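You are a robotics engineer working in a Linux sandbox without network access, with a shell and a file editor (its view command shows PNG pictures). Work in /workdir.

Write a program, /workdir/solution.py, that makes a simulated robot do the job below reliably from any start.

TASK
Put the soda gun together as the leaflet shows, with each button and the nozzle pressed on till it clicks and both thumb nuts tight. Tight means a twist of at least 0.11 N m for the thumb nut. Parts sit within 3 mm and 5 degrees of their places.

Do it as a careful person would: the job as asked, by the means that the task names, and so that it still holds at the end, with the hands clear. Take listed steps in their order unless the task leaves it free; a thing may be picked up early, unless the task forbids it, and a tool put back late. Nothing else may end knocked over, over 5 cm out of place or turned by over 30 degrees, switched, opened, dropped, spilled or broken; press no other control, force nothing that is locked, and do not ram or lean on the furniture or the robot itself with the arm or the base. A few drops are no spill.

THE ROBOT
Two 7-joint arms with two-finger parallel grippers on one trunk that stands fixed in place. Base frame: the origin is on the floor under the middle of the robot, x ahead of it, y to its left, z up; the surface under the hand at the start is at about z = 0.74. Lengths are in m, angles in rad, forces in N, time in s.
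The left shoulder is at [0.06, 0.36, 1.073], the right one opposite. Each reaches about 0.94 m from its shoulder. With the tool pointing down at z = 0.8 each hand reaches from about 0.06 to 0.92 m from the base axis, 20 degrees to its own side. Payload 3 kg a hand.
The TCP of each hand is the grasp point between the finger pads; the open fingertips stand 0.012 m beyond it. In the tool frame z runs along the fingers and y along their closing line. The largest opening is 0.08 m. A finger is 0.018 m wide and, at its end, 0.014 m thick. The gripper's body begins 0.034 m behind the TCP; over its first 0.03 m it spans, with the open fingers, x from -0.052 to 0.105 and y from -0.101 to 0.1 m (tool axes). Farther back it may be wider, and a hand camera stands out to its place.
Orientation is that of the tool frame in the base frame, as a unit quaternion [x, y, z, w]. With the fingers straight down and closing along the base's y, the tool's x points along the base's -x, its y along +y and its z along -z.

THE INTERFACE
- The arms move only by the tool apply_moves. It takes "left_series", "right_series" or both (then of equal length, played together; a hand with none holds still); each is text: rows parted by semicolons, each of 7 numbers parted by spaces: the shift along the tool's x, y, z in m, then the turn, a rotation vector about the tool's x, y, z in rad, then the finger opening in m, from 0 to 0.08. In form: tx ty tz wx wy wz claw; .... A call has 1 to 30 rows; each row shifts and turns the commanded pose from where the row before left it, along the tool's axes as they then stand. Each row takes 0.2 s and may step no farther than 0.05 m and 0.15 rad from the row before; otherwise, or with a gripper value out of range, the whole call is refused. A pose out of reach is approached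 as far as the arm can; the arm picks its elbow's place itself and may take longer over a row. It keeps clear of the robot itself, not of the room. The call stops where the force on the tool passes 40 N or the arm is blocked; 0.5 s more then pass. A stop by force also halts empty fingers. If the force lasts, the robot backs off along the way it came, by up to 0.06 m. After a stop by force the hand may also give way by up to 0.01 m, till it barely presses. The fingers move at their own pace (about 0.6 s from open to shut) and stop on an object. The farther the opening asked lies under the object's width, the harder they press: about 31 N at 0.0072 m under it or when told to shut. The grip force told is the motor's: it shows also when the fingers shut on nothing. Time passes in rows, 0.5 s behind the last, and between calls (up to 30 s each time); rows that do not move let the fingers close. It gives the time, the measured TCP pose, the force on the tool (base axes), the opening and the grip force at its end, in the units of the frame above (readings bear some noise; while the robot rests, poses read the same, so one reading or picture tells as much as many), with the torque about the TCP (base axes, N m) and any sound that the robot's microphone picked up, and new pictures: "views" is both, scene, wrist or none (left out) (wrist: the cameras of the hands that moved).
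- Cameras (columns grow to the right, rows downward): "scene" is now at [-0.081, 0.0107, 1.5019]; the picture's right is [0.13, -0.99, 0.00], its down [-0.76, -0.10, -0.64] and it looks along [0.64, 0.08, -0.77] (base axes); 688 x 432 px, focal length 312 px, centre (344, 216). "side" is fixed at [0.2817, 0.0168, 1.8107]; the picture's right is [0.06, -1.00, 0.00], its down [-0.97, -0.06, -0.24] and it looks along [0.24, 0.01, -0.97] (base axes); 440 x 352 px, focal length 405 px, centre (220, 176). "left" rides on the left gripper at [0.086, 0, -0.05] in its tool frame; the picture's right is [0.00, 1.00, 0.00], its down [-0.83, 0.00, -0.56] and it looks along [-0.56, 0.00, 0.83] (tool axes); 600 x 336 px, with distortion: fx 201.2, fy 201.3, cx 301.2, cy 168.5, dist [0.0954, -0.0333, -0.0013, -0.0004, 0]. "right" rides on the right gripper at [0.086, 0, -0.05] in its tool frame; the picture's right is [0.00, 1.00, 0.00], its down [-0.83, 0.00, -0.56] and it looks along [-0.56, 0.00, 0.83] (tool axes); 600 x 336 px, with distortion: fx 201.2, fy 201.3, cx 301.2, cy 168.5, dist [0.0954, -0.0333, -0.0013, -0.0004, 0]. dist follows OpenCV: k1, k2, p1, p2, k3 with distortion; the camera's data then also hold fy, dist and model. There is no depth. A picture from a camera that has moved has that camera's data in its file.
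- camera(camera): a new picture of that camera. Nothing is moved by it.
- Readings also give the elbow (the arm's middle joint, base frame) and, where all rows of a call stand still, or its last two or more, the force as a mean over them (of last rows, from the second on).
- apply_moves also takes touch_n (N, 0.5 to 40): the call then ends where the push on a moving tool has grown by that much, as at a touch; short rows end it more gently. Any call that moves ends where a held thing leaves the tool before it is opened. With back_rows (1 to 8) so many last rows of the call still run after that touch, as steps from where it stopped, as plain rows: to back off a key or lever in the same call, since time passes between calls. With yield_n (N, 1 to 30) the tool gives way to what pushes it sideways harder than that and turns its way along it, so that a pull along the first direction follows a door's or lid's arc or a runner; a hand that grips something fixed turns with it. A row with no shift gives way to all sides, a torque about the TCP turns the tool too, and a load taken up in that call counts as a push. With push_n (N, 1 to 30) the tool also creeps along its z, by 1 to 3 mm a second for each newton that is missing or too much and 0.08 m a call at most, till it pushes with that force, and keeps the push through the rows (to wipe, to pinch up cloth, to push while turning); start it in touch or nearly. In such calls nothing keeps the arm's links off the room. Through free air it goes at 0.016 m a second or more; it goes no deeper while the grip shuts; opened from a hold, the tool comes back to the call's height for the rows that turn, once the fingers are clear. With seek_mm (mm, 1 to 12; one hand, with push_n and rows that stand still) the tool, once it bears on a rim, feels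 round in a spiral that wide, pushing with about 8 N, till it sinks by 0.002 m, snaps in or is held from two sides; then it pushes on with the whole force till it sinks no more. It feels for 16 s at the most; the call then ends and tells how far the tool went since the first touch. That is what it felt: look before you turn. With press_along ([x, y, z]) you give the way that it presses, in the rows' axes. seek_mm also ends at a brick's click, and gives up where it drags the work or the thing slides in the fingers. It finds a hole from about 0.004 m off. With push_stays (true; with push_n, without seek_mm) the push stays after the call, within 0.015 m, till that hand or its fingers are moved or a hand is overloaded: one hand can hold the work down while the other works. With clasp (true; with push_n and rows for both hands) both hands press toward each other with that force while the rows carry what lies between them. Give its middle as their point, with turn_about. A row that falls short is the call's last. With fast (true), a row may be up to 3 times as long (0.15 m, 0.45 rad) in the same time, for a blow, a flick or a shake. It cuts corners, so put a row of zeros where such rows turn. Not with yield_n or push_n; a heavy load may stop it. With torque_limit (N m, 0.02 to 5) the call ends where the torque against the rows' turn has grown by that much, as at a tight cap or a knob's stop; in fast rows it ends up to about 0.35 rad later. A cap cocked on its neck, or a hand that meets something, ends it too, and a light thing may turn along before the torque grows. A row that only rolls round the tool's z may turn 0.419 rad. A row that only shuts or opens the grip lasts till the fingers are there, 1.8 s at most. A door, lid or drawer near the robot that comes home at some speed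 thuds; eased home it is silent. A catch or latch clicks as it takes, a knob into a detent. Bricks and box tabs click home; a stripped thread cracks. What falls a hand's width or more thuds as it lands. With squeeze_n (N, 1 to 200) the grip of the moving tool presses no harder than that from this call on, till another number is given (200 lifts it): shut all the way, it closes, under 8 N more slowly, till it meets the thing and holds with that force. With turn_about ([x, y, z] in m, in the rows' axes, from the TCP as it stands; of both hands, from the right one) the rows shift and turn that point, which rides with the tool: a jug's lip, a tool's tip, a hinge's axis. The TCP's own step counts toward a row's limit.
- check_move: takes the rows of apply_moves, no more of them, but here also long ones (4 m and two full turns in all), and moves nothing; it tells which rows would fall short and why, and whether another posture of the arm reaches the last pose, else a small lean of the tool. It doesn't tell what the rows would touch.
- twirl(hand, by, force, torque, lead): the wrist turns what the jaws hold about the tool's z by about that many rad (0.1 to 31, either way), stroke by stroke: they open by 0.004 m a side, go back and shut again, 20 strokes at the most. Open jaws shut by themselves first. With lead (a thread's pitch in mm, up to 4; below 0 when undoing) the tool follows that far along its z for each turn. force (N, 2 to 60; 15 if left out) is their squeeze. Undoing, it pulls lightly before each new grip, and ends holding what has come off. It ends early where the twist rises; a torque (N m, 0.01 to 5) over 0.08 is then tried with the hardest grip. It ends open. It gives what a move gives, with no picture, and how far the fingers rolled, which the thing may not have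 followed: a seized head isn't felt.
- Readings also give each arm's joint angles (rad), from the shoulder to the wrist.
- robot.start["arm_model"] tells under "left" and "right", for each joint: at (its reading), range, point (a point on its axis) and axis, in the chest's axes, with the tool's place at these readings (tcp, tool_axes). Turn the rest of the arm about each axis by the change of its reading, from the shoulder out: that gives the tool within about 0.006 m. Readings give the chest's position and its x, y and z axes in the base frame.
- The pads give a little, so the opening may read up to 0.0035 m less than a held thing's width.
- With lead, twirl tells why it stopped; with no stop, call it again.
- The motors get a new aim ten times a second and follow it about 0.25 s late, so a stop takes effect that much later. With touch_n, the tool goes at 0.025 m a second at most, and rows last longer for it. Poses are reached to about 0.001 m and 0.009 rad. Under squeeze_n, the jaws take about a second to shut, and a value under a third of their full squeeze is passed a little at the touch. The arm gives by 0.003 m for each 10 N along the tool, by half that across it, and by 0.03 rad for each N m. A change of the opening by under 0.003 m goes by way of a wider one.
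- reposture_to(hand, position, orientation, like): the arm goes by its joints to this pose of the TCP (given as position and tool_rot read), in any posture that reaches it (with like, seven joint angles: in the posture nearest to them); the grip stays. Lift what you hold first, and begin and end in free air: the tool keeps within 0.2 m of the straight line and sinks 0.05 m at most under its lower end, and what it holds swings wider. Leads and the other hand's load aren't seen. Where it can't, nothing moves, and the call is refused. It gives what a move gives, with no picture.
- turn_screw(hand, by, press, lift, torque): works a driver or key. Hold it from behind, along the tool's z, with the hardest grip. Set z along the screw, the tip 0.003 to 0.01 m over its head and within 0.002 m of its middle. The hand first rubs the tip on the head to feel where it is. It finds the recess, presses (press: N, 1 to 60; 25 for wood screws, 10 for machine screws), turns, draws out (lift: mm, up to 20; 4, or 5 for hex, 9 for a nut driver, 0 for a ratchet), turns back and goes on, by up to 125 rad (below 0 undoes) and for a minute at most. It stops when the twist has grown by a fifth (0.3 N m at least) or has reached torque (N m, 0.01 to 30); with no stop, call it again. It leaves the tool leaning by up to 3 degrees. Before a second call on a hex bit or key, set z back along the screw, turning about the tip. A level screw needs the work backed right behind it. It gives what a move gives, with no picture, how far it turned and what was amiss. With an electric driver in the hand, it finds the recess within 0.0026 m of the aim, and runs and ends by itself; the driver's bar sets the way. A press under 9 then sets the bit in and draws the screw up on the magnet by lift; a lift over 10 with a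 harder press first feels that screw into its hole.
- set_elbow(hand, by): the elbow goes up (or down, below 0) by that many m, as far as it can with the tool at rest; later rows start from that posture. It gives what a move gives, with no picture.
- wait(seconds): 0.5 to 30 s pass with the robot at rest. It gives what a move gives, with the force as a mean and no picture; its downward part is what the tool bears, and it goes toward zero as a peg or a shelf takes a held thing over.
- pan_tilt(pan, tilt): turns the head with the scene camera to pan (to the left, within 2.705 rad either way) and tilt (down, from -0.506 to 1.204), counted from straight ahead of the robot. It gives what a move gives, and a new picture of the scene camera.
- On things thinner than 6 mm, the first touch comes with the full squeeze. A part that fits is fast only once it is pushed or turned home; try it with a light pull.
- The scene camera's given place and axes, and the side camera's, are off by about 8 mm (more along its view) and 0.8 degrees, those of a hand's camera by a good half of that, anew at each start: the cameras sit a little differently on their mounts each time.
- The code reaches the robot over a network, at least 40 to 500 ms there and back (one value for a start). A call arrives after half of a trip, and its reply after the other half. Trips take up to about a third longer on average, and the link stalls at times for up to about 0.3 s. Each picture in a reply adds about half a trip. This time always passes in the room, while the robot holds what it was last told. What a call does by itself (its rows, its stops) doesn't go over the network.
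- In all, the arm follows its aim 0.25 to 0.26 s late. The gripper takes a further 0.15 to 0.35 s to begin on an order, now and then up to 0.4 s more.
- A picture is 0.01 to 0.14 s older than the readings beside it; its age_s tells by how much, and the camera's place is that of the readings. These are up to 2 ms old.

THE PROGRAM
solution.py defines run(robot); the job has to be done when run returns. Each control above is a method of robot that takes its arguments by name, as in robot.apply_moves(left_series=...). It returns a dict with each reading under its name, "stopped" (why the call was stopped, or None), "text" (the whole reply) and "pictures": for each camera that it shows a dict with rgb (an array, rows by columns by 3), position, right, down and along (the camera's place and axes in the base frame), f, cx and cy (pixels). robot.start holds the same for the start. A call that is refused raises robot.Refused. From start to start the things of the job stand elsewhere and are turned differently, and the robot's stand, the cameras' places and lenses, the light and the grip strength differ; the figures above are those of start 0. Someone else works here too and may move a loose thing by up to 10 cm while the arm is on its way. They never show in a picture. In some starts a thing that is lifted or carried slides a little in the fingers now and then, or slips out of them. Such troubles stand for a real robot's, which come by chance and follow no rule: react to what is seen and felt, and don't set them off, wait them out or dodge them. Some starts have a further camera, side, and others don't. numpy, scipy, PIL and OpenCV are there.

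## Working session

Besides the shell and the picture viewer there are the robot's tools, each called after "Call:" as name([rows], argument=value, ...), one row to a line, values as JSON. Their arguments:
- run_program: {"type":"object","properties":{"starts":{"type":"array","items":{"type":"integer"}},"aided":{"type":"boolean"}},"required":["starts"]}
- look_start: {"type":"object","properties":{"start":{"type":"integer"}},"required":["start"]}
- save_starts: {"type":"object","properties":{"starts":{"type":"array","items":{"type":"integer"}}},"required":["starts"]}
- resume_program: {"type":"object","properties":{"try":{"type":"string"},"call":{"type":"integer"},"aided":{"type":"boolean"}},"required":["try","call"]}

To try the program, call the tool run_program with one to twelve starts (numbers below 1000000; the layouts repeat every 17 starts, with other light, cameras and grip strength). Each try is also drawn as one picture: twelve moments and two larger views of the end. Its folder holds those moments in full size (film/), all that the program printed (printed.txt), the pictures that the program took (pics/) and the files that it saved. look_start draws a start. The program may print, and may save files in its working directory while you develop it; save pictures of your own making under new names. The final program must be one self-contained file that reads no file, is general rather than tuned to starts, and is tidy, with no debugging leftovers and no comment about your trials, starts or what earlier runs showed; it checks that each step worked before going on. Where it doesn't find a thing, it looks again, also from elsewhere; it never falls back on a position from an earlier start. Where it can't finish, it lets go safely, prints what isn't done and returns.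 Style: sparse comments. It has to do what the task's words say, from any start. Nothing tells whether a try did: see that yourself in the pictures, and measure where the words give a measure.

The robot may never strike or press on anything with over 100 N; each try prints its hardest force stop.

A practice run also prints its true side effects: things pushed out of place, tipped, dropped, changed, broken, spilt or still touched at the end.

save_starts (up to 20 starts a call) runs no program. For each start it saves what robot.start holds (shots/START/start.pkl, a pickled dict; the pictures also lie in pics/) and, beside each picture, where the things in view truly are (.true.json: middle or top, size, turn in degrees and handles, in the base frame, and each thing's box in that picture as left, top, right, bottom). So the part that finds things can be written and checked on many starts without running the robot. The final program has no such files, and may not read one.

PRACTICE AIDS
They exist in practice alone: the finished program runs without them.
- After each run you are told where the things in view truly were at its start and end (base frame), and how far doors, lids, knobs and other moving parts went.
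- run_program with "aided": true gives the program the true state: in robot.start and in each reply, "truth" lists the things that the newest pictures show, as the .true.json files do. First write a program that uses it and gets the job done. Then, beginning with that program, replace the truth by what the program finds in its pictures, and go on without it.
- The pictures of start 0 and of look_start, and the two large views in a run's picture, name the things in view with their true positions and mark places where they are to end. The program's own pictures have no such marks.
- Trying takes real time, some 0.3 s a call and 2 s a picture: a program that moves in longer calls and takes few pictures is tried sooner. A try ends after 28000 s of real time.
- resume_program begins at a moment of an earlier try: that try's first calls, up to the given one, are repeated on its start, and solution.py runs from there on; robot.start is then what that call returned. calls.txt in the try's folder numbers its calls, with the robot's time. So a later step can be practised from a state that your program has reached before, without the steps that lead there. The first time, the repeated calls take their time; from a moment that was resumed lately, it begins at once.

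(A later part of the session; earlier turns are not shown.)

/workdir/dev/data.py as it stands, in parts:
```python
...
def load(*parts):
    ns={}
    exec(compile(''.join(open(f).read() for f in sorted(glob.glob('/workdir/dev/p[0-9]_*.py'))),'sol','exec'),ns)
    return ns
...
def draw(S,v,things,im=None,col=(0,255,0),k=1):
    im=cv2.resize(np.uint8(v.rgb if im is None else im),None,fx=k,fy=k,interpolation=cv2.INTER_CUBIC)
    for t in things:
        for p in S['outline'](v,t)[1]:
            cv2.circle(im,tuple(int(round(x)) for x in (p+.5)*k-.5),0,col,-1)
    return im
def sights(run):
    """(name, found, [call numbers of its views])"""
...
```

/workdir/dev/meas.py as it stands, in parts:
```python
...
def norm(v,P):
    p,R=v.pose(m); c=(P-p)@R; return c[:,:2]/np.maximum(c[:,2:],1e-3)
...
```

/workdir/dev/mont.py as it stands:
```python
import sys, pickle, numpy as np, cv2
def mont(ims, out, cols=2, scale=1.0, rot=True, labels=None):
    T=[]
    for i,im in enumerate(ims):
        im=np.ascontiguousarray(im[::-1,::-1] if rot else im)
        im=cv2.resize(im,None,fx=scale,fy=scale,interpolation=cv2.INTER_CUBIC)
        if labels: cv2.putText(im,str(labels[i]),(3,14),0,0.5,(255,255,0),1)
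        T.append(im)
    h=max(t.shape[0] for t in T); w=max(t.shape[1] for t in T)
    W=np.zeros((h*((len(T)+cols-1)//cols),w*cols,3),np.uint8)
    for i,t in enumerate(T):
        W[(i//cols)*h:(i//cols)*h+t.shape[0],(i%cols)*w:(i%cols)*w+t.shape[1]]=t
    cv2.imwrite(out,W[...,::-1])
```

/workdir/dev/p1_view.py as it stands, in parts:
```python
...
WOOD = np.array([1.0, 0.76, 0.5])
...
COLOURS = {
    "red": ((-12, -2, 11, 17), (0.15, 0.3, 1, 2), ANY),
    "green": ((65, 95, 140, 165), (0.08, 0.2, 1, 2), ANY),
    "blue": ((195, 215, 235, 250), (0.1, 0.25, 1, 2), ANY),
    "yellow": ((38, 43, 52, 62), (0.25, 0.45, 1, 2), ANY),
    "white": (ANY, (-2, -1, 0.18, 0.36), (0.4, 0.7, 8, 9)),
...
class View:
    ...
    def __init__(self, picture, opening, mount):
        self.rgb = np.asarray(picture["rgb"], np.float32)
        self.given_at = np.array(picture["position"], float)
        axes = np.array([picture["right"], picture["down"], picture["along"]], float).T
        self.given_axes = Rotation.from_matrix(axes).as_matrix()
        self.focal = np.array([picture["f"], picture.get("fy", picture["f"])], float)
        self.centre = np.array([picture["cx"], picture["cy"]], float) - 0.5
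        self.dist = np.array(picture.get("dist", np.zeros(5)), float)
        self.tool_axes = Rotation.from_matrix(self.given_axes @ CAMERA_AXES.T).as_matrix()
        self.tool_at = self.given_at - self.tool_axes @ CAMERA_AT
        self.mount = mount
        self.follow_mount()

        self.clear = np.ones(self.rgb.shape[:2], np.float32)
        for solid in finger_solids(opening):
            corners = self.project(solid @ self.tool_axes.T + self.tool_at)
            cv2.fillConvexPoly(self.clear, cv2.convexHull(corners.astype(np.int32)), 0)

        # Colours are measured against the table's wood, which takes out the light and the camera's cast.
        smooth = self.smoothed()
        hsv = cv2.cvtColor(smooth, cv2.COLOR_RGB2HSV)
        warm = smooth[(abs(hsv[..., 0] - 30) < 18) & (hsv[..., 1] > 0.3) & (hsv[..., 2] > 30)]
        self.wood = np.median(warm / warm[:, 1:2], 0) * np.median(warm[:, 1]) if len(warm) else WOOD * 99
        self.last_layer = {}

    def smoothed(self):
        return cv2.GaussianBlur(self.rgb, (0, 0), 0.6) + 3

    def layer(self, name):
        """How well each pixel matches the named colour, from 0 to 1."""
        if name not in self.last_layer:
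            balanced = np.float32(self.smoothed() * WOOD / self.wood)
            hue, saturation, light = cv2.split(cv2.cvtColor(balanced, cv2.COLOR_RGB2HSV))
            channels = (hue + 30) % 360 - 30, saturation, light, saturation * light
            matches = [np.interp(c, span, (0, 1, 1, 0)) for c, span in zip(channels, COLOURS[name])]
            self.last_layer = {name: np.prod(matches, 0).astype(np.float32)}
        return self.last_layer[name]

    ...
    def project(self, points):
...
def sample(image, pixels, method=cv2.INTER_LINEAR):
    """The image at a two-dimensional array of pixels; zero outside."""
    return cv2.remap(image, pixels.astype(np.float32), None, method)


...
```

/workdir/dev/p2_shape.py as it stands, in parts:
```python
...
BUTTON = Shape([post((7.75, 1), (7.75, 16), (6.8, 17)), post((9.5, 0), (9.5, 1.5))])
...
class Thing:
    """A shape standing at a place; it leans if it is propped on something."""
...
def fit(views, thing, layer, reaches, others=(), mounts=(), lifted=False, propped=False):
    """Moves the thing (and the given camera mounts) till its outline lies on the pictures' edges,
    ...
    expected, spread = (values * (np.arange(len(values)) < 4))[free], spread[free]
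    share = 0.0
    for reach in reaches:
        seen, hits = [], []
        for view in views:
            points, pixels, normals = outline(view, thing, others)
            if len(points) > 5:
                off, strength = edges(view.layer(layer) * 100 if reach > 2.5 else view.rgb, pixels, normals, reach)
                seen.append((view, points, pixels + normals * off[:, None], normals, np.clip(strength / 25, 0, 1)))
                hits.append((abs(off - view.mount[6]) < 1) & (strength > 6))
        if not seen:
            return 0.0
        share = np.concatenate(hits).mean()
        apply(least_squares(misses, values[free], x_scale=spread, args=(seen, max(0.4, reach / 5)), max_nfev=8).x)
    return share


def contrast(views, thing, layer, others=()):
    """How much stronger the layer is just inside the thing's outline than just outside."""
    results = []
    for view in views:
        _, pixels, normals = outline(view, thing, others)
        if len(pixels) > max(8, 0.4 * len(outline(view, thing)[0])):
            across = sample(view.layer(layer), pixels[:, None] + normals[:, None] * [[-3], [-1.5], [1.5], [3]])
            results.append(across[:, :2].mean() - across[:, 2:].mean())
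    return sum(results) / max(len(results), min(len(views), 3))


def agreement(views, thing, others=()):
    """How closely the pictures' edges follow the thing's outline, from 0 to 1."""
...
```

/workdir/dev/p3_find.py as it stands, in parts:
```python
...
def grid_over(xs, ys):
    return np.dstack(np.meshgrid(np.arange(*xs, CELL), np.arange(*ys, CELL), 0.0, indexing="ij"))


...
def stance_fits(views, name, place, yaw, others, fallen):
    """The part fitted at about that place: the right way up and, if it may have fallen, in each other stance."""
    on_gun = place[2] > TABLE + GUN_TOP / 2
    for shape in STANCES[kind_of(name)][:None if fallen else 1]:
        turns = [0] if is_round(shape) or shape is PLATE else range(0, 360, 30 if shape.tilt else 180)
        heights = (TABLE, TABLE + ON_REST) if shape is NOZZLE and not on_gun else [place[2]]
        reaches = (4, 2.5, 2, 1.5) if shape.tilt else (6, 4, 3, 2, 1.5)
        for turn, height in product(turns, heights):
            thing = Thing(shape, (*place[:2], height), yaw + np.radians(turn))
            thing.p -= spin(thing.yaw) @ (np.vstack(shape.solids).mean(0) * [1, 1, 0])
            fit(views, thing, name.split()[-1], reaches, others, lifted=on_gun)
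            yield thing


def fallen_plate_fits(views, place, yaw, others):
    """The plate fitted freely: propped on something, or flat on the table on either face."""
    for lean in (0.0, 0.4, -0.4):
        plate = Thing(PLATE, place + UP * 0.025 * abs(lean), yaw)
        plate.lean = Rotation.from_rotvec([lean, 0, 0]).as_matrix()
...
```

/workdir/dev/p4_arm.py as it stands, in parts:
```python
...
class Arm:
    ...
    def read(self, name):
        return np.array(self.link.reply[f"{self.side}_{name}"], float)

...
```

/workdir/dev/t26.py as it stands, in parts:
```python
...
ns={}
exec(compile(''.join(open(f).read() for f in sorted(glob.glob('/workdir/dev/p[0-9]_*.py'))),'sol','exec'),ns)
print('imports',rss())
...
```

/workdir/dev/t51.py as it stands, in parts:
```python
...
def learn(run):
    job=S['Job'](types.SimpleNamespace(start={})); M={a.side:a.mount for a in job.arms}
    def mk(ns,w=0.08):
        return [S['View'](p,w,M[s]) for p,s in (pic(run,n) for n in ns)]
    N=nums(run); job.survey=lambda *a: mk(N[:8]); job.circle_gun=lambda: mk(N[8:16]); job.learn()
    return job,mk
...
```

View /tmp/a.png

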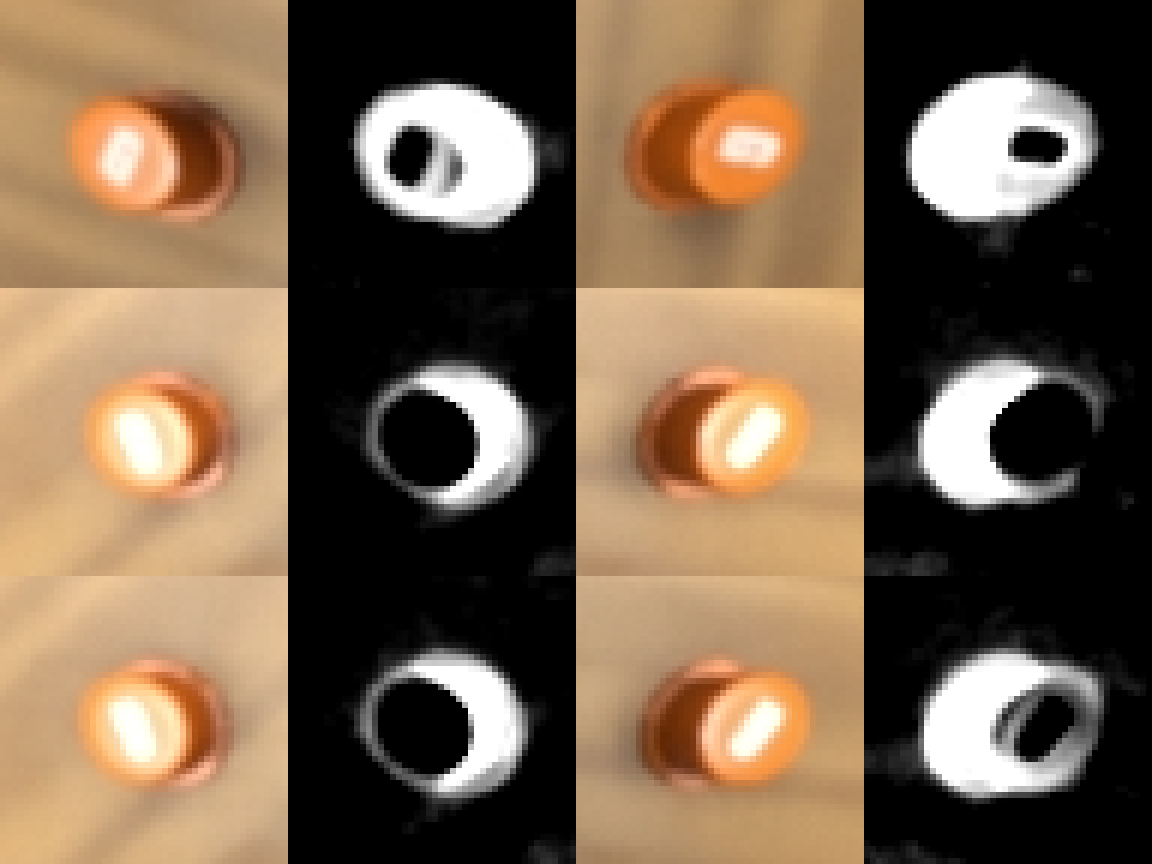

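```bash
cd /workdir/dev && nproc && free -g | head -2 && ls ../runs | sed 's/_.*//' | uniq -c | tr '\n' ' ' && cat > t52.py <<'E'
# builds a set of close views: sights.pkl = [dict(run,name,views=[(pic,width,mount)],p,yaw,tilt,gun)]
from data import *
import re
out=[]
for d in sorted(glob.glob('/workdir/runs/02[046]_*')+glob.glob('/workdir/runs/03[02]_*')):
    try: D=pickle.load(open(d+'/views.pkl','rb'))
    except Exception: continue
    if not D['gun']: continue
    V={v['n']:v for v in D['views']}; cur=None; done=[]; seen=set()
    for l in open(d+'/log.txt'):
        if l.startswith('>> sight'): cur=dict(run=d[-12:].split('/')[-1],name=l[9:].strip(),ns=[])
        elif cur and "'views'" in l: cur['ns'].append(int(l.split()[0][1:]))
        elif cur and l.startswith('<< sight'):
            m=re.match(r'<< sight True (\[.*\]) yaw (\S+) tilt (\S+)',l)
            if m:
                cur.update(p=np.array(eval(m[1]))/1000+[0,0,.74],yaw=np.radians(float(m[2])),tilt=float(m[3]),gun=D['gun'],first=cur['name'] not in seen,
                  views=[(V[n]['pic'],V[n]['width'],D['mounts'][V[n]['side']]) for n in cur['ns']])
                out.append(cur); seen.add(cur['name'])
            else: print(cur['run'],cur['name'],l.strip())
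            cur=None
        elif l.startswith('!!'): cur=None
print(len(out)); pickle.dump(out,open('/tmp/sights.pkl','wb'))
E
python3 t52.py; ls -la /tmp/sights.pkl
```

```text
2
               total        used        free      shared  buff/cache   available
Mem:               3           0           3           0           0           3
      1 002       1 003       1 004       1 005       1 006       1 007       8 008       8 009       1 010       1 011       1 012       4 013       1 014       4 015       6 016       1 017       6 018       1 019      12 020       1 021       1 022       1 023       8 024       1 025      12 026       5 027       1 028       4 029      12 030       8 031      12 032      12 033 024_start64 rear nut << sight False
026_start80 nozzle << sight False
026_start80 nozzle << sight False
026_start80 nozzle << sight False
026_start80 nozzle << sight False
026_start80 nozzle << sight False
026_start80 nozzle << sight False
026_start80 nozzle << sight False
026_start80 nozzle << sight False
026_start80 nozzle << sight False
026_start80 nozzle << sight False
026_start80 nozzle << sight False
026_start80 nozzle << sight False
026_start80 nozzle << sight False
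026_start80 nozzle << sight False
026_start80 nozzle << sight False
026_start80 nozzle << sight False
026_start80 nozzle << sight False
026_start80 nozzle << sight False
026_start80 nozzle << sight False
026_start80 nozzle << sight False
026_start80 nozzle << sight False
026_start80 nozzle << sight False
026_start80 nozzle << sight False
026_start80 nozzle << sight False
026_start80 nozzle << sight False
026_start80 nozzle << sight False
026_start80 nozzle << sight False
026_start80 nozzle << sight False
026_start80 nozzle << sight False
026_start80 nozzle << sight False
026_start80 nozzle << sight False
026_start80 nozzle << sight False
026_start80 nozzle << sight False
026_start80 nozzle << sight False
026_start80 nozzle << sight False
026_start80 nozzle << sight False
026_start80 nozzle << sight False
026_start80 nozzle << sight False
026_start80 nozzle << sight False
026_start80 nozzle << sight False
026_start80 nozzle << sight False
026_start80 nozzle << sight False
026_start80 nozzle << sight False
026_start80 nozzle << sight False
026_start80 nozzle << sight False
026_start80 nozzle << sight False
026_start80 nozzle << sight False
026_start80 nozzle << sight False
026_start80 nozzle << sight False
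026_start80 nozzle << sight False
026_start80 nozzle << sight False
026_start80 nozzle << sight False
026_start80 nozzle << sight False
026_start80 nozzle << sight False
026_start80 nozzle << sight False
026_start80 nozzle << sight False
026_start80 nozzle << sight False
026_start80 nozzle << sight False
026_start80 nozzle << sight False
026_start80 nozzle << sight False
026_start81 front nut << sight False
026_start81 front nut << sight False
026_start81 front nut << sight False
026_start81 front nut << sight False
026_start81 front nut << sight False
026_start81 front nut << sight False
026_start81 front nut << sight False
026_start81 front nut << sight False
026_start81 front nut << sight False
026_start81 front nut << sight False
026_start81 front nut << sight False
026_start81 front nut << sight False
026_start81 front nut << sight False
026_start81 front nut << sight False
648
-rw-r--r-- 1 agent agent 784584794 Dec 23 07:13 /tmp/sights.pkl
```

```bash
cd /workdir/dev && python3 - <<'E'
import pickle,os
X=pickle.load(open('/tmp/sights.pkl','rb')); os.makedirs('/tmp/S',exist_ok=True)
for i,x in enumerate(X): pickle.dump(x,open(f'/tmp/S/{i:04d}.pkl','wb'))
os.remove('/tmp/sights.pkl')
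E
cat > t53.py <<'E'
# python3 t53.py TAG GAIN FALLEN [names] : margins of find_part on the close views
import os; os.environ['OMP_NUM_THREADS']=os.environ['OPENBLAS_NUM_THREADS']='1'
from data import *
cv2.setNumThreads(1)
from multiprocessing import Pool
S=load()
tag,gain,fallen=sys.argv[1],sys.argv[2],int(sys.argv[3]); names=sys.argv[4].split(',') if len(sys.argv)>4 else None
def views(x,gain):
    V=[S['View'](p,w,m) for p,w,m in x['views']]
    if gain!='1':   # bring the wood's red to that level
        k=float(gain)/np.mean([v.wood[0] for v in V])
        V=[S['View'](dict(p,rgb=np.clip(p['rgb']*np.float32(k),0,255)),w,m) for p,w,m in x['views']]
    return V
def one(f):
    x=pickle.load(open(f,'rb')); name=x['name']; col=name.split()[-1]
    if (names and col not in names) or x['p'][2]>.77 or (x['tilt'] and not fallen) or x['run'].startswith('026_start8'): return
    V=views(x,gain); others=[S['Thing'](S['GUN'],*x['gun'])]
    off=np.random.RandomState(int(f[-8:-4])).uniform(-.002,.002,3)*[1,1,0]
    grid=S['grid_around'](x['p']+off,0.1 if col in('plate','nozzle') else 0.03)
    th=S['find_part'](V,name,others,np.zeros(S['GRID'].shape[:2],bool),grid,bool(fallen))
    r=dict(f=f[-8:-4],run=x['run'],col=col,wood=np.mean([v.wood[0] for v in V]),tilt=x['tilt'],found=th is not None)
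    if th: r.update(err=1000*np.linalg.norm(th.p-x['p']),t=round(np.degrees(th.shape.tilt)+1000*th.propped),mark=S['agreement'](V,th,others),con=S['contrast'](V,th,col,others))
    return r
if __name__=='__main__':
    R=[r for r in Pool(2).map(one,sorted(glob.glob('/tmp/S/*.pkl')),8) if r]
    pickle.dump(R,open(f'/tmp/r_{tag}.pkl','wb'))
    print('wood',np.percentile([r['wood'] for r in R],[0,5,50,95,100]).round())
    for c in sorted({r['col'] for r in R}):
        A=[r for r in R if r['col']==c]; F=[r for r in A if r['found']]
        bad=[r for r in A if not r['found'] or r['err']>1.5 or abs(r['t']-r['tilt'])>2]
        print(f"{c:7s} n{len(A)} lost {len(A)-len(F)} bad {len(bad)}",'mark',np.percentile([r['mark'] for r in F],[0,5,50]).round(2),'con',np.percentile([r['con'] for r in F],[0,5,50]).round(2),'err',np.percentile([r['err'] for r in F],[50,95]).round(2),[r['f'] for r in bad][:8])
E
time python3 t53.py a 1 0; time python3 t53.py b 235 0
```

```text
wood [ 81. 109. 134. 166. 200.]
blue    n60 lost 0 bad 0 mark [0.5  0.59 0.73] con [0.82 0.84 0.95] err [0.05 0.07] []
green   n59 lost 0 bad 0 mark [0.52 0.56 0.66] con [0.81 0.91 0.96] err [0.04 0.07] []
nozzle  n56 lost 0 bad 5 mark [0.38 0.47 0.57] con [0.53 0.65 0.71] err [0.05 2.52] ['0060', '0127', '0152', '0166', '0192']
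nut     n131 lost 0 bad 0 mark [0.28 0.34 0.48] con [0.24 0.64 0.76] err [0.05 0.15] []
orange  n63 lost 0 bad 0 mark [0.4  0.45 0.52] con [0.73 0.75 0.82] err [0.05 0.21] []
plate   n51 lost 0 bad 0 mark [0.51 0.62 0.79] con [0.57 0.68 0.83] err [0.04 0.06] []
red     n54 lost 0 bad 0 mark [0.5  0.54 0.66] con [0.91 0.92 0.98] err [0.04 0.07] []
white   n62 lost 0 bad 0 mark [0.42 0.49 0.63] con [0.46 0.85 0.91] err [0.04 0.09] []
yellow  n51 lost 0 bad 0 mark [0.43 0.46 0.58] con [0.68 0.82 0.93] err [0.03 0.08] []
wood [208. 222. 230. 233. 234.]
blue    n60 lost 0 bad 0 mark [0.53 0.65 0.78] con [0.79 0.82 0.93] err [0.05 0.08] []
green   n59 lost 0 bad 0 mark [0.56 0.59 0.71] con [0.79 0.89 0.95] err [0.04 0.07] []
nozzle  n56 lost 0 bad 5 mark [0.36 0.51 0.61] con [0.54 0.65 0.71] err [0.06 3.13] ['0060', '0127', '0152', '0166', '0192']
nut     n131 lost 1 bad 1 mark [0.38 0.44 0.57] con [0.25 0.43 0.63] err [0.13 0.53] ['0179']
orange  n63 lost 26 bad 26 mark [0.36 0.37 0.45] con [0.34 0.37 0.42] err [0.35 0.85] ['0005', '0018', '0019', '0030', '0056', '0067', '0078', '0117']
plate   n51 lost 0 bad 0 mark [0.32 0.38 0.57] con [0.59 0.67 0.82] err [0.24 0.59] []
red     n54 lost 0 bad 0 mark [0.56 0.6  0.71] con [0.87 0.91 0.97] err [0.05 0.08] []
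white   n62 lost 0 bad 0 mark [0.36 0.44 0.59] con [0.45 0.8  0.88] err [0.21 0.65] []
yellow  n51 lost 0 bad 0 mark [0.41 0.45 0.54] con [0.37 0.4  0.48] err [0.28 0.59] []
real	0m42.897s
user	1m22.692s
sys	0m0.502s

real	0m49.162s
user	1m33.835s
sys	0m1.795s
```

```bash
cd /workdir/dev && python3 - <<'E'
import pickle
for r in pickle.load(open('/tmp/r_a.pkl','rb')):
    if r['err']>1.2 or r['con']<.5: print(r)
p='p1_view.py'; s=open(p).read()
old=s[s.index("            balanced = np.float32"):s.index("        return self.last_layer[name]")]
new='''            smooth = self.smoothed()
            hue, saturation, light = cv2.split(cv2.cvtColor(np.float32(smooth * WOOD / self.wood), cv2.COLOR_RGB2HSV))
            channels = (hue + 30) % 360 - 30, saturation, light, saturation * light
            match = np.prod([np.interp(c, span, (0, 1, 1, 0)) for c, span in zip(channels, COLOURS[name])], 0)
            # Orange that is burnt out looks like wood, so there it goes by its neighbours.
            burnt = (smooth[..., 0] > 248) & (saturation > 0.2)
            for _ in range(15 * (name == "orange")):
                match = np.maximum(match, cv2.dilate(match, None) * burnt)
            self.last_layer = {name: match.astype(np.float32)}
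'''
open(p,'w').write(s.replace(old,new))
E
for g in 1 200 220 235 250 270; do echo G $g; python3 t53.py c $g 0 orange; python3 t53.py c $g 1 orange | tail -1; done
```

```text
{'f': '0010', 'run': '020_start34', 'col': 'nut', 'wood': np.float32(130.70193), 'tilt': 0.0, 'found': True, 'err': np.float64(0.05536896320171167), 't': 0, 'mark': np.float64(0.711440204968499), 'con': np.float32(0.2388067)}
{'f': '0060', 'run': '020_start45', 'col': 'nozzle', 'wood': np.float32(143.07684), 'tilt': 0.0, 'found': True, 'err': np.float64(3.116097715372882), 't': 0, 'mark': np.float64(0.6006400191224845), 'con': np.float32(0.6783588)}
{'f': '0127', 'run': '024_start53', 'col': 'nozzle', 'wood': np.float32(129.06303), 'tilt': 0.0, 'found': True, 'err': np.float64(2.0111854925789845), 't': 0, 'mark': np.float64(0.3815333864307768), 'con': np.float32(0.53321695)}
{'f': '0152', 'run': '024_start56', 'col': 'nozzle', 'wood': np.float32(127.476364), 'tilt': 0.0, 'found': True, 'err': np.float64(5.5150918643667834), 't': 0, 'mark': np.float64(0.5612801599346559), 'con': np.float32(0.64333016)}
{'f': '0166', 'run': '024_start57', 'col': 'nozzle', 'wood': np.float32(134.96767), 'tilt': 0.0, 'found': True, 'err': np.float64(7.031189054521165), 't': 0, 'mark': np.float64(0.5970021459069152), 'con': np.float32(0.66839397)}
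{'f': '0192', 'run': '024_start61', 'col': 'nozzle', 'wood': np.float32(156.38593), 'tilt': 0.0, 'found': True, 'err': np.float64(2.319213084655583), 't': 0, 'mark': np.float64(0.6360057010521877), 'con': np.float32(0.6974212)}
{'f': '0324', 'run': '026_start79', 'col': 'nut', 'wood': np.float32(93.31955), 'tilt': 0.0, 'found': True, 'err': np.float64(0.02270716147274567), 't': 0, 'mark': np.float64(0.6778628932793903), 'con': np.float32(0.40234116)}
{'f': '0378', 'run': '030_start85', 'col': 'white', 'wood': np.float32(141.45746), 'tilt': 0.0, 'found': True, 'err': np.float64(0.03963436830098414), 't': 0, 'mark': np.float64(0.585879979173018), 'con': np.float32(0.45655164)}
G 1
wood [100. 109. 137. 170. 179.]
orange  n63 lost 0 bad 0 mark [0.4  0.44 0.52] con [0.76 0.76 0.83] err [0.05 0.17] []
orange  n65 lost 0 bad 0 mark [0.4  0.44 0.52] con [0.72 0.76 0.83] err [0.05 0.17] []
G 200
wood [195. 196. 198. 199. 200.]
orange  n63 lost 1 bad 4 mark [0.19 0.35 0.48] con [0.56 0.64 0.82] err [0.25 0.96] ['0117', '0162', '0211', '0310']
orange  n65 lost 0 bad 5 mark [0.34 0.37 0.48] con [0.35 0.63 0.82] err [0.25 3.3 ] ['0117', '0162', '0211', '0248', '0310']
G 220
wood [212. 213. 217. 219. 219.]
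orange  n63 lost 4 bad 6 mark [0.23 0.33 0.44] con [0.42 0.5  0.79] err [0.48 1.24] ['0018', '0117', '0211', '0234', '0391', '0562']
orange  n65 lost 4 bad 9 mark [0.35 0.36 0.44] con [0.42 0.5  0.78] err [0.48 3.57] ['0018', '0117', '0148', '0211', '0234', '0248', '0391', '0502']
G 235
wood [220. 222. 230. 233. 233.]
orange  n63 lost 15 bad 18 mark [0.21 0.27 0.43] con [0.44 0.47 0.7 ] err [0.64 1.41] ['0018', '0078', '0117', '0148', '0162', '0211', '0224', '0234']
orange  n65 lost 14 bad 21 mark [0.35 0.37 0.43] con [0.39 0.43 0.7 ] err [0.66 3.6 ] ['0018', '0078', '0117', '0148', '0162', '0211', '0224', '0234']
G 250
wood [225. 229. 241. 245. 246.]
orange  n63 lost 28 bad 28 mark [0.32 0.34 0.43] con [0.34 0.4  0.56] err [0.6  1.24] ['0005', '0018', '0078', '0102', '0117', '0148', '0162', '0211']
orange  n65 lost 29 bad 31 mark [0.34 0.37 0.43] con [0.34 0.4  0.55] err [0.58 1.94] ['0005', '0018', '0078', '0102', '0117', '0135', '0148', '0162']
G 270
wood [231. 236. 249. 254. 255.]
orange  n63 lost 59 bad 59 mark [0.42 0.42 0.46] con [0.42 0.42 0.47] err [0.62 1.1 ] ['0005', '0018', '0019', '0030', '0031', '0043', '0056', '0066']
orange  n65 lost 61 bad 61 mark [0.42 0.42 0.46] con [0.42 0.42 0.47] err [0.62 1.1 ] ['0005', '0018', '0019', '0030', '0031', '0043', '0056', '0066']
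```

```bash
cd /workdir/dev && cat > t54.py <<'E'
import sys; fs=sys.argv[3].split(','); col=sys.argv[2]; g=sys.argv[1]; sys.argv=['','x',g,'0']
from t53 import *
rows=[]
for f in fs:
    x=pickle.load(open(f'/tmp/S/{int(f):04d}.pkl','rb')); row=[]
    for v in views(x,g):
        c=v.project(x['p']+[0,0,.01]).astype(int).clip(30,[570,306]); sl=np.s_[c[1]-30:c[1]+30,c[0]-30:c[0]+30]
        row+=[v.rgb[sl],np.dstack([v.layer(col)[sl]*255]*3)]
    rows.append(np.hstack(row))
rows+=[rows[0]*0]*(len(rows)%2)
cv2.imwrite('/tmp/a.png',cv2.resize(np.uint8(np.vstack([np.hstack(rows[i:i+2]) for i in range(0,len(rows),2)]))[...,::-1],None,fx=3,fy=3,interpolation=0))
E
python3 t54.py 235 orange 18,78,117,148,162,211,224,234,391,562
```

```text
(no output)
```

View /tmp/a.png

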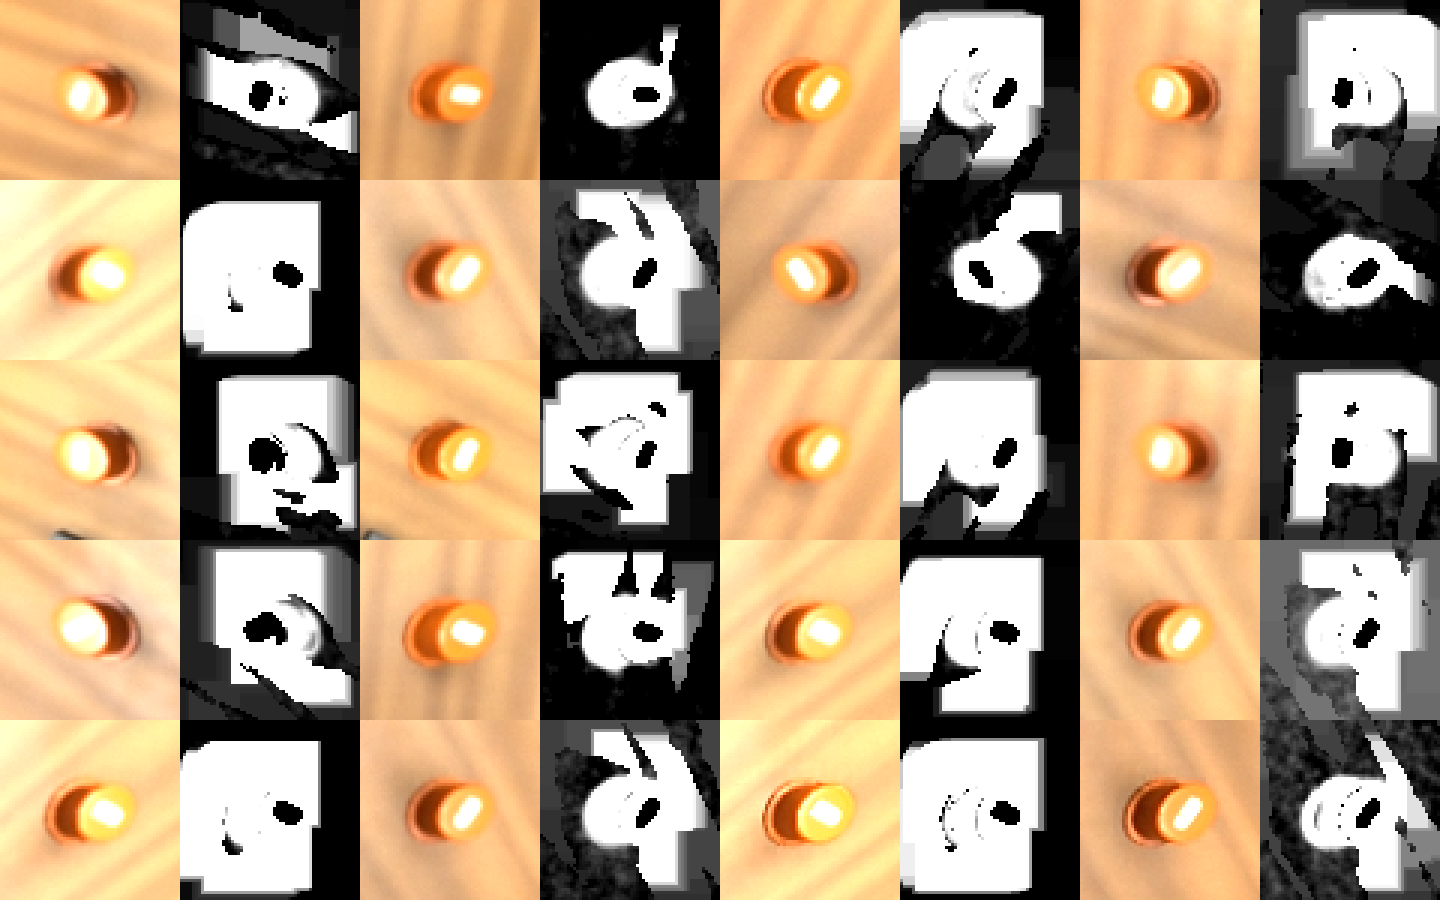

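```bash
cd /workdir/dev && cp old/v33/p1_view.py p1_view.py && cat > t55.py <<'E'
import os; os.environ['OMP_NUM_THREADS']=os.environ['OPENBLAS_NUM_THREADS']='1'
import sys; sys.argv=['','x','1','0','orange']
import t53
from t53 import *
src=''.join(open(f).read() for f in sorted(glob.glob('/workdir/dev/p[0-9]_*.py')))
def rep(s,a,b):
    assert a in s,a
    return s.replace(a,b)
def half(s,k): return rep(s,"            self.last_layer = {name: np.prod(matches, 0).astype(np.float32)}",
 f"            self.last_layer = {{name: np.maximum(np.prod(matches, 0), {k} * (name == 'orange') * (self.smoothed()[..., 0] > 248) * (hue < 48) * (saturation > 0.15)).astype(np.float32)}}")
def rgb(s):
    s=rep(s,"for turn, height in product(turns, heights):","for turn, height, reaches in product(turns, heights, [reaches] + [(2.5, 2.5, 2.5, 2, 1.5)] * (shape is BUTTON)):")
    return s
def con(s): return rep(s,"            results.append(across[:, :2].mean() - across[:, 2:].mean())",
 "            w = 1.001 - (layer == 'orange') * (sample(view.rgb, (pixels - 2 * normals)[:, None])[:, 0, 0] > 245)\n            results.append(np.average(across[:, :2].mean(1) - across[:, 2:].mean(1), weights=w))")
def coarse(s): return rep(s,"                seen.append((view, points,","                if reach > 2.5 and layer == 'orange': strength = strength * (sample(view.rgb, (pixels - 2 * normals)[:, None])[:, 0, 0] < 245)\n                seen.append((view, points,")
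VAR={'base':src,'half':half(src,.5),'rgb':rgb(src),'rgb+con':con(rgb(src)),'half+rgb':half(rgb(src),.5),'q+rgb':half(rgb(src),.3),'coarse+con':con(coarse(src)),'coarse+con+rgb':rgb(con(coarse(src)))}
F=[f for f in sorted(glob.glob('/tmp/S/*.pkl')) if pickle.load(open(f,'rb'))['name']=='orange']
def job(a):
    k,g,fl=a; t53.S.clear(); exec(VAR[k],t53.S); t53.gain,t53.fallen=g,fl
    R=[r for r in map(one,F) if r]
    return f"{sum(not r['found'] for r in R):2d}/{sum(not r['found'] or r['err']>1.5 or abs(r['t']-r['tilt'])>2 for r in R):2d}"
if __name__=='__main__':
    P=Pool(2)
    for k in VAR: print(f'{k:16s}',*P.map(job,[(k,g,0) for g in('200','220','235','250')]+[(k,g,1) for g in('200','220')]),flush=True)
E
time python3 t55.py
```

```text
base              2/ 2 13/13 26/26 53/53  3/ 4 13/15
half              1/ 1  9/12 21/21 42/42  1/ 2 10/14
rgb               1/ 1 13/13 26/26 52/52  2/ 3 13/15
rgb+con           0/ 0  0/ 2  2/ 3  9/11  0/ 2  1/ 5
half+rgb          1/ 1 10/10 19/19 41/41  1/ 2 10/12
q+rgb             2/ 2 11/11 18/18 47/47  0/ 3 11/14
coarse+con        0/ 1  0/ 5  2/ 6  8/10  1/ 5  0/ 9
coarse+con+rgb    0/ 1  0/ 4  2/ 6  7/ 9  0/ 4  0/ 9
real	9m13.632s
user	16m54.838s
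sys	0m14.813s
```

```bash
cd /workdir && for f in dev/p[0-9]_*.py; do cmp $f dev/old/v33/$(basename $f); done; cmp solution.py dev/old/v33/solution.py && echo "solution.py is the tested clean build"; ls /tmp/S | wc -l
cd dev && python3 - <<'E'
p='p2_shape.py'; s=open(p).read()
old='''            results.append(across[:, :2].mean() - across[:, 2:].mean())
'''
new='''            # Orange can't be told from wood where the picture is burnt out.
            burnt = (layer == "orange") & (sample(view.rgb, (pixels - 2 * normals)[:, None])[:, 0, 0] > 245)
            results.append(np.average(across @ (0.5, 0.5, -0.5, -0.5), weights=1.001 - burnt))
'''
assert old in s
open(p,'w').write(s.replace(old,new))
E
for g in 1 200 220 235; do echo G $g; python3 t53.py c $g 0 orange | tail -1; done; python3 t53.py c 220 1 orange | tail -1
```

```text
solution.py is the tested clean build
648
G 1
orange  n63 lost 0 bad 0 mark [0.4  0.45 0.52] con [0.75 0.76 0.83] err [0.05 0.21] []
G 200
orange  n63 lost 0 bad 0 mark [0.28 0.35 0.47] con [0.75 0.78 0.84] err [0.25 0.62] []
G 220
orange  n63 lost 0 bad 2 mark [0.17 0.34 0.44] con [0.68 0.71 0.83] err [0.38 0.97] ['0117', '0286']
G 235
orange  n63 lost 3 bad 4 mark [0.16 0.32 0.41] con [0.66 0.71 0.81] err [0.4  1.06] ['0117', '0148', '0162', '0286']
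orange  n65 lost 1 bad 5 mark [0.34 0.35 0.44] con [0.59 0.69 0.83] err [0.38 3.05] ['0117', '0248', '0286', '0502', '0618']
```

```bash
cd /workdir/dev && cat > t56.py <<'E'
from t51 import *
job,mk=learn('033_start120')
for ns in ([243,245],[265,267],[405,407]):
    V=mk(ns,0.032)
    place=np.array([.834,.174,.74]) if ns[0]==243 else np.array([.5796,.1063,.74])
    grid=S['grid_around'](place,0.03)
    th=S['find_part'](V,'orange',[job.gun],np.zeros(S['GRID'].shape[:2],bool),grid,True)
    print(ns,th and (th.p,th.shape.tilt,S['agreement'](V,th),S['contrast'](V,th,'orange')))
    maps=S['from_above'](V,'orange',0.01,grid); pk=S['peaks'](maps.sum(0).filled(0)/2,S['BUTTON'],[0],grid)[0][1]
    for re in ((6,4,3,2,1.5),(4,3,2,1.5),(3,2.5,2,1.5),(2.5,2.5,2.5,2,1.5),(2.5,2,1.5)):
        t=S['Thing'](S['BUTTON'],pk); S['fit'](V,t,'orange',re); print('   ',re,t.p,round(S['agreement'](V,t),2))
E
python3 t56.py
```

```text
[243, 245] (array([0.8333, 0.1741, 0.74  ]), 0.0, np.float64(0.577499660748132), np.float64(0.8421977957098488))
    (6, 4, 3, 2, 1.5) [0.8333 0.1741 0.74  ] 0.58
    (4, 3, 2, 1.5) [0.8333 0.1741 0.74  ] 0.58
    (3, 2.5, 2, 1.5) [0.8334 0.1741 0.74  ] 0.59
    (2.5, 2.5, 2.5, 2, 1.5) [0.8334 0.1741 0.74  ] 0.58
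    (2.5, 2, 1.5) [0.8334 0.1741 0.74  ] 0.57
[265, 267] (array([0.5793, 0.11  , 0.74  ]), np.float64(1.6755160819145565), np.float64(0.3882258180609418), np.float64(0.5268828529733747))
    (6, 4, 3, 2, 1.5) [0.5801 0.1083 0.74  ] 0.26
    (4, 3, 2, 1.5) [0.5803 0.1081 0.74  ] 0.27
    (3, 2.5, 2, 1.5) [0.579  0.1051 0.74  ] 0.23
    (2.5, 2.5, 2.5, 2, 1.5) [0.5791 0.105  0.74  ] 0.21
    (2.5, 2, 1.5) [0.5792 0.105  0.74  ] 0.21
[405, 407] (array([0.5795, 0.1101, 0.74  ]), np.float64(1.6755160819145565), np.float64(0.40780181096853213), np.float64(0.49155271496463177))
    (6, 4, 3, 2, 1.5) [0.5803 0.108  0.74  ] 0.31
    (4, 3, 2, 1.5) [0.5803 0.108  0.74  ] 0.31
    (3, 2.5, 2, 1.5) [0.5803 0.1079 0.74  ] 0.33
    (2.5, 2.5, 2.5, 2, 1.5) [0.5795 0.1068 0.74  ] 0.45
    (2.5, 2, 1.5) [0.5794 0.1067 0.74  ] 0.45
```

```bash
cd /workdir/dev && cat > t57.py <<'E'
from t51 import *
job,mk=learn('033_start120')
ims=[]
for ns in ([265,267],[405,407]):
    V=mk(ns,0.032)
    xs=np.arange(-2,2.1,.5); ys=np.arange(-3,3.1,.5)
    M=np.array([[S['agreement'](V,S['Thing'](S['BUTTON'],[.5796+x/1e3,.1063+y/1e3,.74])) for y in ys] for x in xs]); print((M*100).astype(int))
    i,j=np.unravel_index(M.argmax(),M.shape); t=S['Thing'](S['BUTTON'],[.5796+xs[i]/1e3,.1063+ys[j]/1e3,.74])
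    for v in V:
        c=v.project(t.p+[0,0,.01]).astype(int)*8
        ims.append(draw(S,v,[t],col=(0,0,255),k=8)[c[1]-160:c[1]+160,c[0]-160:c[0]+160])
cv2.imwrite('/tmp/a.png',np.hstack(ims)[...,::-1])
E
python3 t57.py
```

```text
[[25 19 18 21 21 21 23 26 26 26 26 28 27]
 [26 19 19 23 23 23 25 26 25 22 21 28 31]
 [24 21 23 23 22 26 28 30 29 26 25 25 30]
 [22 21 22 21 23 31 35 36 36 31 24 23 27]
 [19 21 22 20 23 32 38 35 34 30 22 22 23]
 [19 22 25 22 21 28 31 29 30 29 25 24 25]
 [22 24 25 23 19 21 24 24 27 30 28 24 22]
 [23 25 24 21 20 21 23 22 26 28 29 27 20]
 [24 25 26 24 24 25 25 24 25 27 25 22 17]]
[[27 22 19 21 20 21 22 26 25 25 24 24 25]
 [27 22 22 22 19 18 21 26 25 24 23 25 26]
 [25 21 22 20 19 20 26 31 29 26 23 23 25]
 [24 23 19 19 23 30 39 40 37 34 25 21 23]
 [27 25 24 22 25 32 42 44 39 32 24 18 18]
 [26 24 24 20 21 27 31 33 38 34 27 22 19]
 [24 23 21 19 20 23 26 26 30 29 27 23 22]
 [23 24 21 19 22 23 24 24 26 27 28 25 21]
 [23 28 28 27 24 23 22 24 25 26 23 22 21]]
```

```bash
cd /workdir/dev && cat > t58.py <<'E'
import os; os.environ['OMP_NUM_THREADS']=os.environ['OPENBLAS_NUM_THREADS']='1'
import sys; sys.argv=['','x','1','0','orange']
import t53,t51
from t53 import *
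src=''.join(open(f).read() for f in sorted(glob.glob('/workdir/dev/p[0-9]_*.py')))
def rep(s,a,b):
    assert a in s,a
    return s.replace(a,b)
def fill(s,area=500,k=21): return rep(s,"            self.last_layer = {name: np.prod(matches, 0).astype(np.float32)}",
 f"""            match = np.prod(matches, 0)
            if name == 'orange':
                patches = ndimage.label(self.smoothed()[..., 0] > 245)[0]
                match = np.where(np.bincount(patches.ravel())[patches] < {area}, cv2.dilate(match, np.ones(({k}, {k}))), match)
            self.last_layer = {{name: match.astype(np.float32)}}""")
def coarse(s): return rep(s,"                seen.append((view, points,","                if reach > 2.5 and layer == 'orange': strength = strength * (sample(view.rgb, (pixels - 2 * normals)[:, None])[:, 0, 0] < 245)\n                seen.append((view, points,")
def hot(s): # burnt and brighter than the surroundings' median
    return rep(s,"            self.last_layer = {name: np.prod(matches, 0).astype(np.float32)}",
 f"""            match = np.prod(matches, 0)
            if name == 'orange':
                red = self.rgb[..., 0]
                burnt = (red > 242) & (cv2.medianBlur(np.uint8(red), 51) < 232)
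                match = np.where(burnt, cv2.dilate(match, np.ones((21, 21))), match)
            self.last_layer = {{name: match.astype(np.float32)}}""")
VAR={'fill':fill(src),'hot':hot(src),'coarse':coarse(src)}
F=[f for f in sorted(glob.glob('/tmp/S/*.pkl')) if pickle.load(open(f,'rb'))['name']=='orange']
jb,mk=t51.learn('033_start120')
def job(a):
    k,g,fl=a; t53.S.clear(); exec(VAR[k],t53.S); t53.gain,t53.fallen=g,fl
    R=[r for r in map(one,F) if r]
    return f"{sum(not r['found'] for r in R):2d}/{sum(not r['found'] or r['err']>1.5 or abs(r['t']-r['tilt'])>2 for r in R):2d}"
if __name__=='__main__':
    P=Pool(2)
    for k in VAR:
        S=t51.S; S.clear(); exec(VAR[k],S)
        for ns in ([265,267],[405,407]):
            V=mk(ns,.032); th=S['find_part'](V,'orange',[],np.zeros(S['GRID'].shape[:2],bool),S['grid_around'](np.array([.5796,.1063,.74]),.03),True)
            print('   ',th and (th.p,round(th.shape.tilt,2),round(S['agreement'](V,th),2)))
        print(f'{k:16s}',*P.map(job,[(k,g,1) for g in('200','220')]+[(k,g,0) for g in('200','220','235','250')],1),flush=True)
E
time python3 t58.py
```

```text
    (array([0.5792, 0.11  , 0.74  ]), np.float64(1.68), np.float64(0.39))
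    (array([0.5795, 0.1101, 0.74  ]), np.float64(1.68), np.float64(0.4))
fill              0/ 5  0/ 5  0/ 3  0/ 2  3/ 6  9/11
    (array([0.5792, 0.11  , 0.74  ]), np.float64(1.68), np.float64(0.38))
    (array([0.5797, 0.1073, 0.74  ]), 0.0, np.float64(0.39))
hot               0/ 4  0/ 4  0/ 1  0/ 2  2/ 5  9/11
    (array([0.5792, 0.11  , 0.74  ]), np.float64(1.68), np.float64(0.39))
    (array([0.5795, 0.1101, 0.74  ]), np.float64(1.68), np.float64(0.4))
coarse            1/ 5  0/ 9  0/ 1  0/ 5  2/ 6  8/10
real	3m24.060s
user	6m21.800s
sys	0m0.601s
```

```bash
cd /workdir/dev && git diff --stat 2>/dev/null; for f in p[0-9]_*.py; do cmp -s $f old/v33/$f || echo changed $f; done; python3 - <<'E'
p='p3_find.py'; s=open(p).read()
old='''            fit(views, thing, name.split()[-1], reaches, others, lifted=on_gun)
            yield thing
'''
new='''            fit(views, thing, name.split()[-1], reaches, others, lifted=on_gun)
            yield thing
            if fallen and shape is BUTTON:
                # The bright letter can draw the fit off a faint rim.
                near = [Thing(shape, p + thing.p) for p in grid_over((-0.008, 0.009), (-0.008, 0.009))[:, :, 0]]
                yield max(near, key=lambda button: agreement(views, button, others))
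'''
new='''            fit(views, thing, name.split()[-1], reaches, others, lifted=on_gun)
            yield thing
            if fallen and shape is BUTTON:
                # The bright letter can draw the fit off a faint rim.
                steps = np.linspace(-0.0028, 0.0028, 9)
                nearby = [Thing(shape, thing.p + step) for step in product(steps, steps, [0])]
                yield max(nearby, key=lambda button: agreement(views, button, others))
'''
assert old in s
open(p,'w').write(s.replace(old,new))
E
python3 t56.py | grep -v '^   '; for g in 200 220; do python3 t53.py c $g 1 orange | tail -1; done
```

```text
changed p2_shape.py
[243, 245] (array([0.8333, 0.1741, 0.74  ]), 0.0, np.float64(0.5814020663392887), np.float64(0.8425171840745184))
[265, 267] (array([0.5794, 0.1062, 0.74  ]), 0.0, np.float64(0.37630346612831517), np.float64(0.7273010202315647))
[405, 407] (array([0.5796, 0.1066, 0.74  ]), 0.0, np.float64(0.4514998992271572), np.float64(0.7740359463856649))
orange  n65 lost 0 bad 2 mark [0.34 0.41 0.48] con [0.61 0.74 0.84] err [0.26 1.19] ['0117', '0248']
orange  n65 lost 0 bad 4 mark [0.35 0.37 0.46] con [0.65 0.67 0.83] err [0.45 1.59] ['0117', '0224', '0248', '0502']
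```

```bash
cd /workdir/dev && cat > t59.py <<'E'
# stance of buttons in all dbg runs incl. stress runs: old (v33) against new code
import os; os.environ['OMP_NUM_THREADS']=os.environ['OPENBLAS_NUM_THREADS']='1'
from data import *
import re
from multiprocessing import Pool
cv2.setNumThreads(1)
N=load(); O={}; exec(''.join(open(f).read() for f in sorted(glob.glob('/workdir/dev/old/v33/p[0-9]_*.py'))),O)
def one(d):
    try: D=pickle.load(open(d+'/views.pkl','rb'))
    except Exception: return []
    V={v['n']:v for v in D['views']}; cur=None; out=[]
    for l in open(d+'/log.txt'):
        if l.startswith('>> sight'): cur=dict(name=l[9:].strip(),ns=[])
        elif cur and "'views'" in l: cur['ns'].append(int(l.split()[0][1:]))
        elif cur and l.startswith('<< sight'):
            m=re.match(r'<< sight True (\[.*\]) yaw (\S+) tilt (\S+)',l)
            if m and cur['name'] in N['SEATS'] and float(m[3]) and eval(m[1])[2]<30:
                p=np.array(eval(m[1]))/1000+[0,0,.74]; r=[]
                for S in (O,N):
                    vs=[S['View'](V[n]['pic'],V[n]['width'],D['mounts'][V[n]['side']]) for n in cur['ns']]; oth=[S['Thing'](S['GUN'],*D['gun'])]
                    F=[(S['agreement'](vs,t,oth),round(np.degrees(t.shape.tilt))) for t in S['stance_fits'](vs,cur['name'],p.copy(),0.0,oth,True)]
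                    r.append((round(max(a for a,t in F if t==0)+.08,2),round(max(a for a,t in F if t),2)))
                tr=[t['tilt'] for t in V[cur['ns'][-1]].get('truth') or [] if t['name']==cur['name']+' button']
                out.append((d[-11:],cur['name'],m[3],tr,float(r[0][0]),float(r[1][0]),float(r[1][1])))
            cur=None
        elif l.startswith('!!'): cur=None
    return out
if __name__=='__main__':
    R=sum(Pool(2).map(one,sorted(glob.glob('/workdir/runs/02[4-9]_*')+glob.glob('/workdir/runs/03[012]_*')),1),[])
    print(len(R),'fallen sights; (upright old, upright new, fallen):')
    for r in sorted(R,key=lambda r:r[6]-r[5])[:14]: print(r)
E
time python3 t59.py
```

```text
139 fallen sights; (upright old, upright new, fallen):
('026_start71', 'orange', '96', [], 0.38, 0.59, 0.4)
('027_start23', 'white', '96', [95], 0.36, 0.46, 0.38)
('027_start23', 'white', '96', [95], 0.37, 0.45, 0.37)
('027_start23', 'white', '96', [95], 0.39, 0.44, 0.37)
('027_start23', 'white', '96', [95], 0.38, 0.47, 0.4)
('027_start23', 'white', '96', [95], 0.34, 0.46, 0.41)
('027_start23', 'white', '96', [95], 0.34, 0.45, 0.4)
('027_start23', 'white', '96', [95], 0.36, 0.45, 0.4)
('027_start23', 'white', '96', [95], 0.33, 0.41, 0.36)
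('027_start23', 'white', '96', [95], 0.38, 0.45, 0.4)
('031_start29', 'white', '96', [130], 0.29, 0.35, 0.3)
('027_start23', 'white', '96', [95], 0.42, 0.44, 0.4)
('027_start23', 'white', '96', [95], 0.36, 0.43, 0.39)
('027_start23', 'white', '96', [95], 0.36, 0.43, 0.39)
real	2m29.974s
user	3m51.005s
sys	0m5.089s
```

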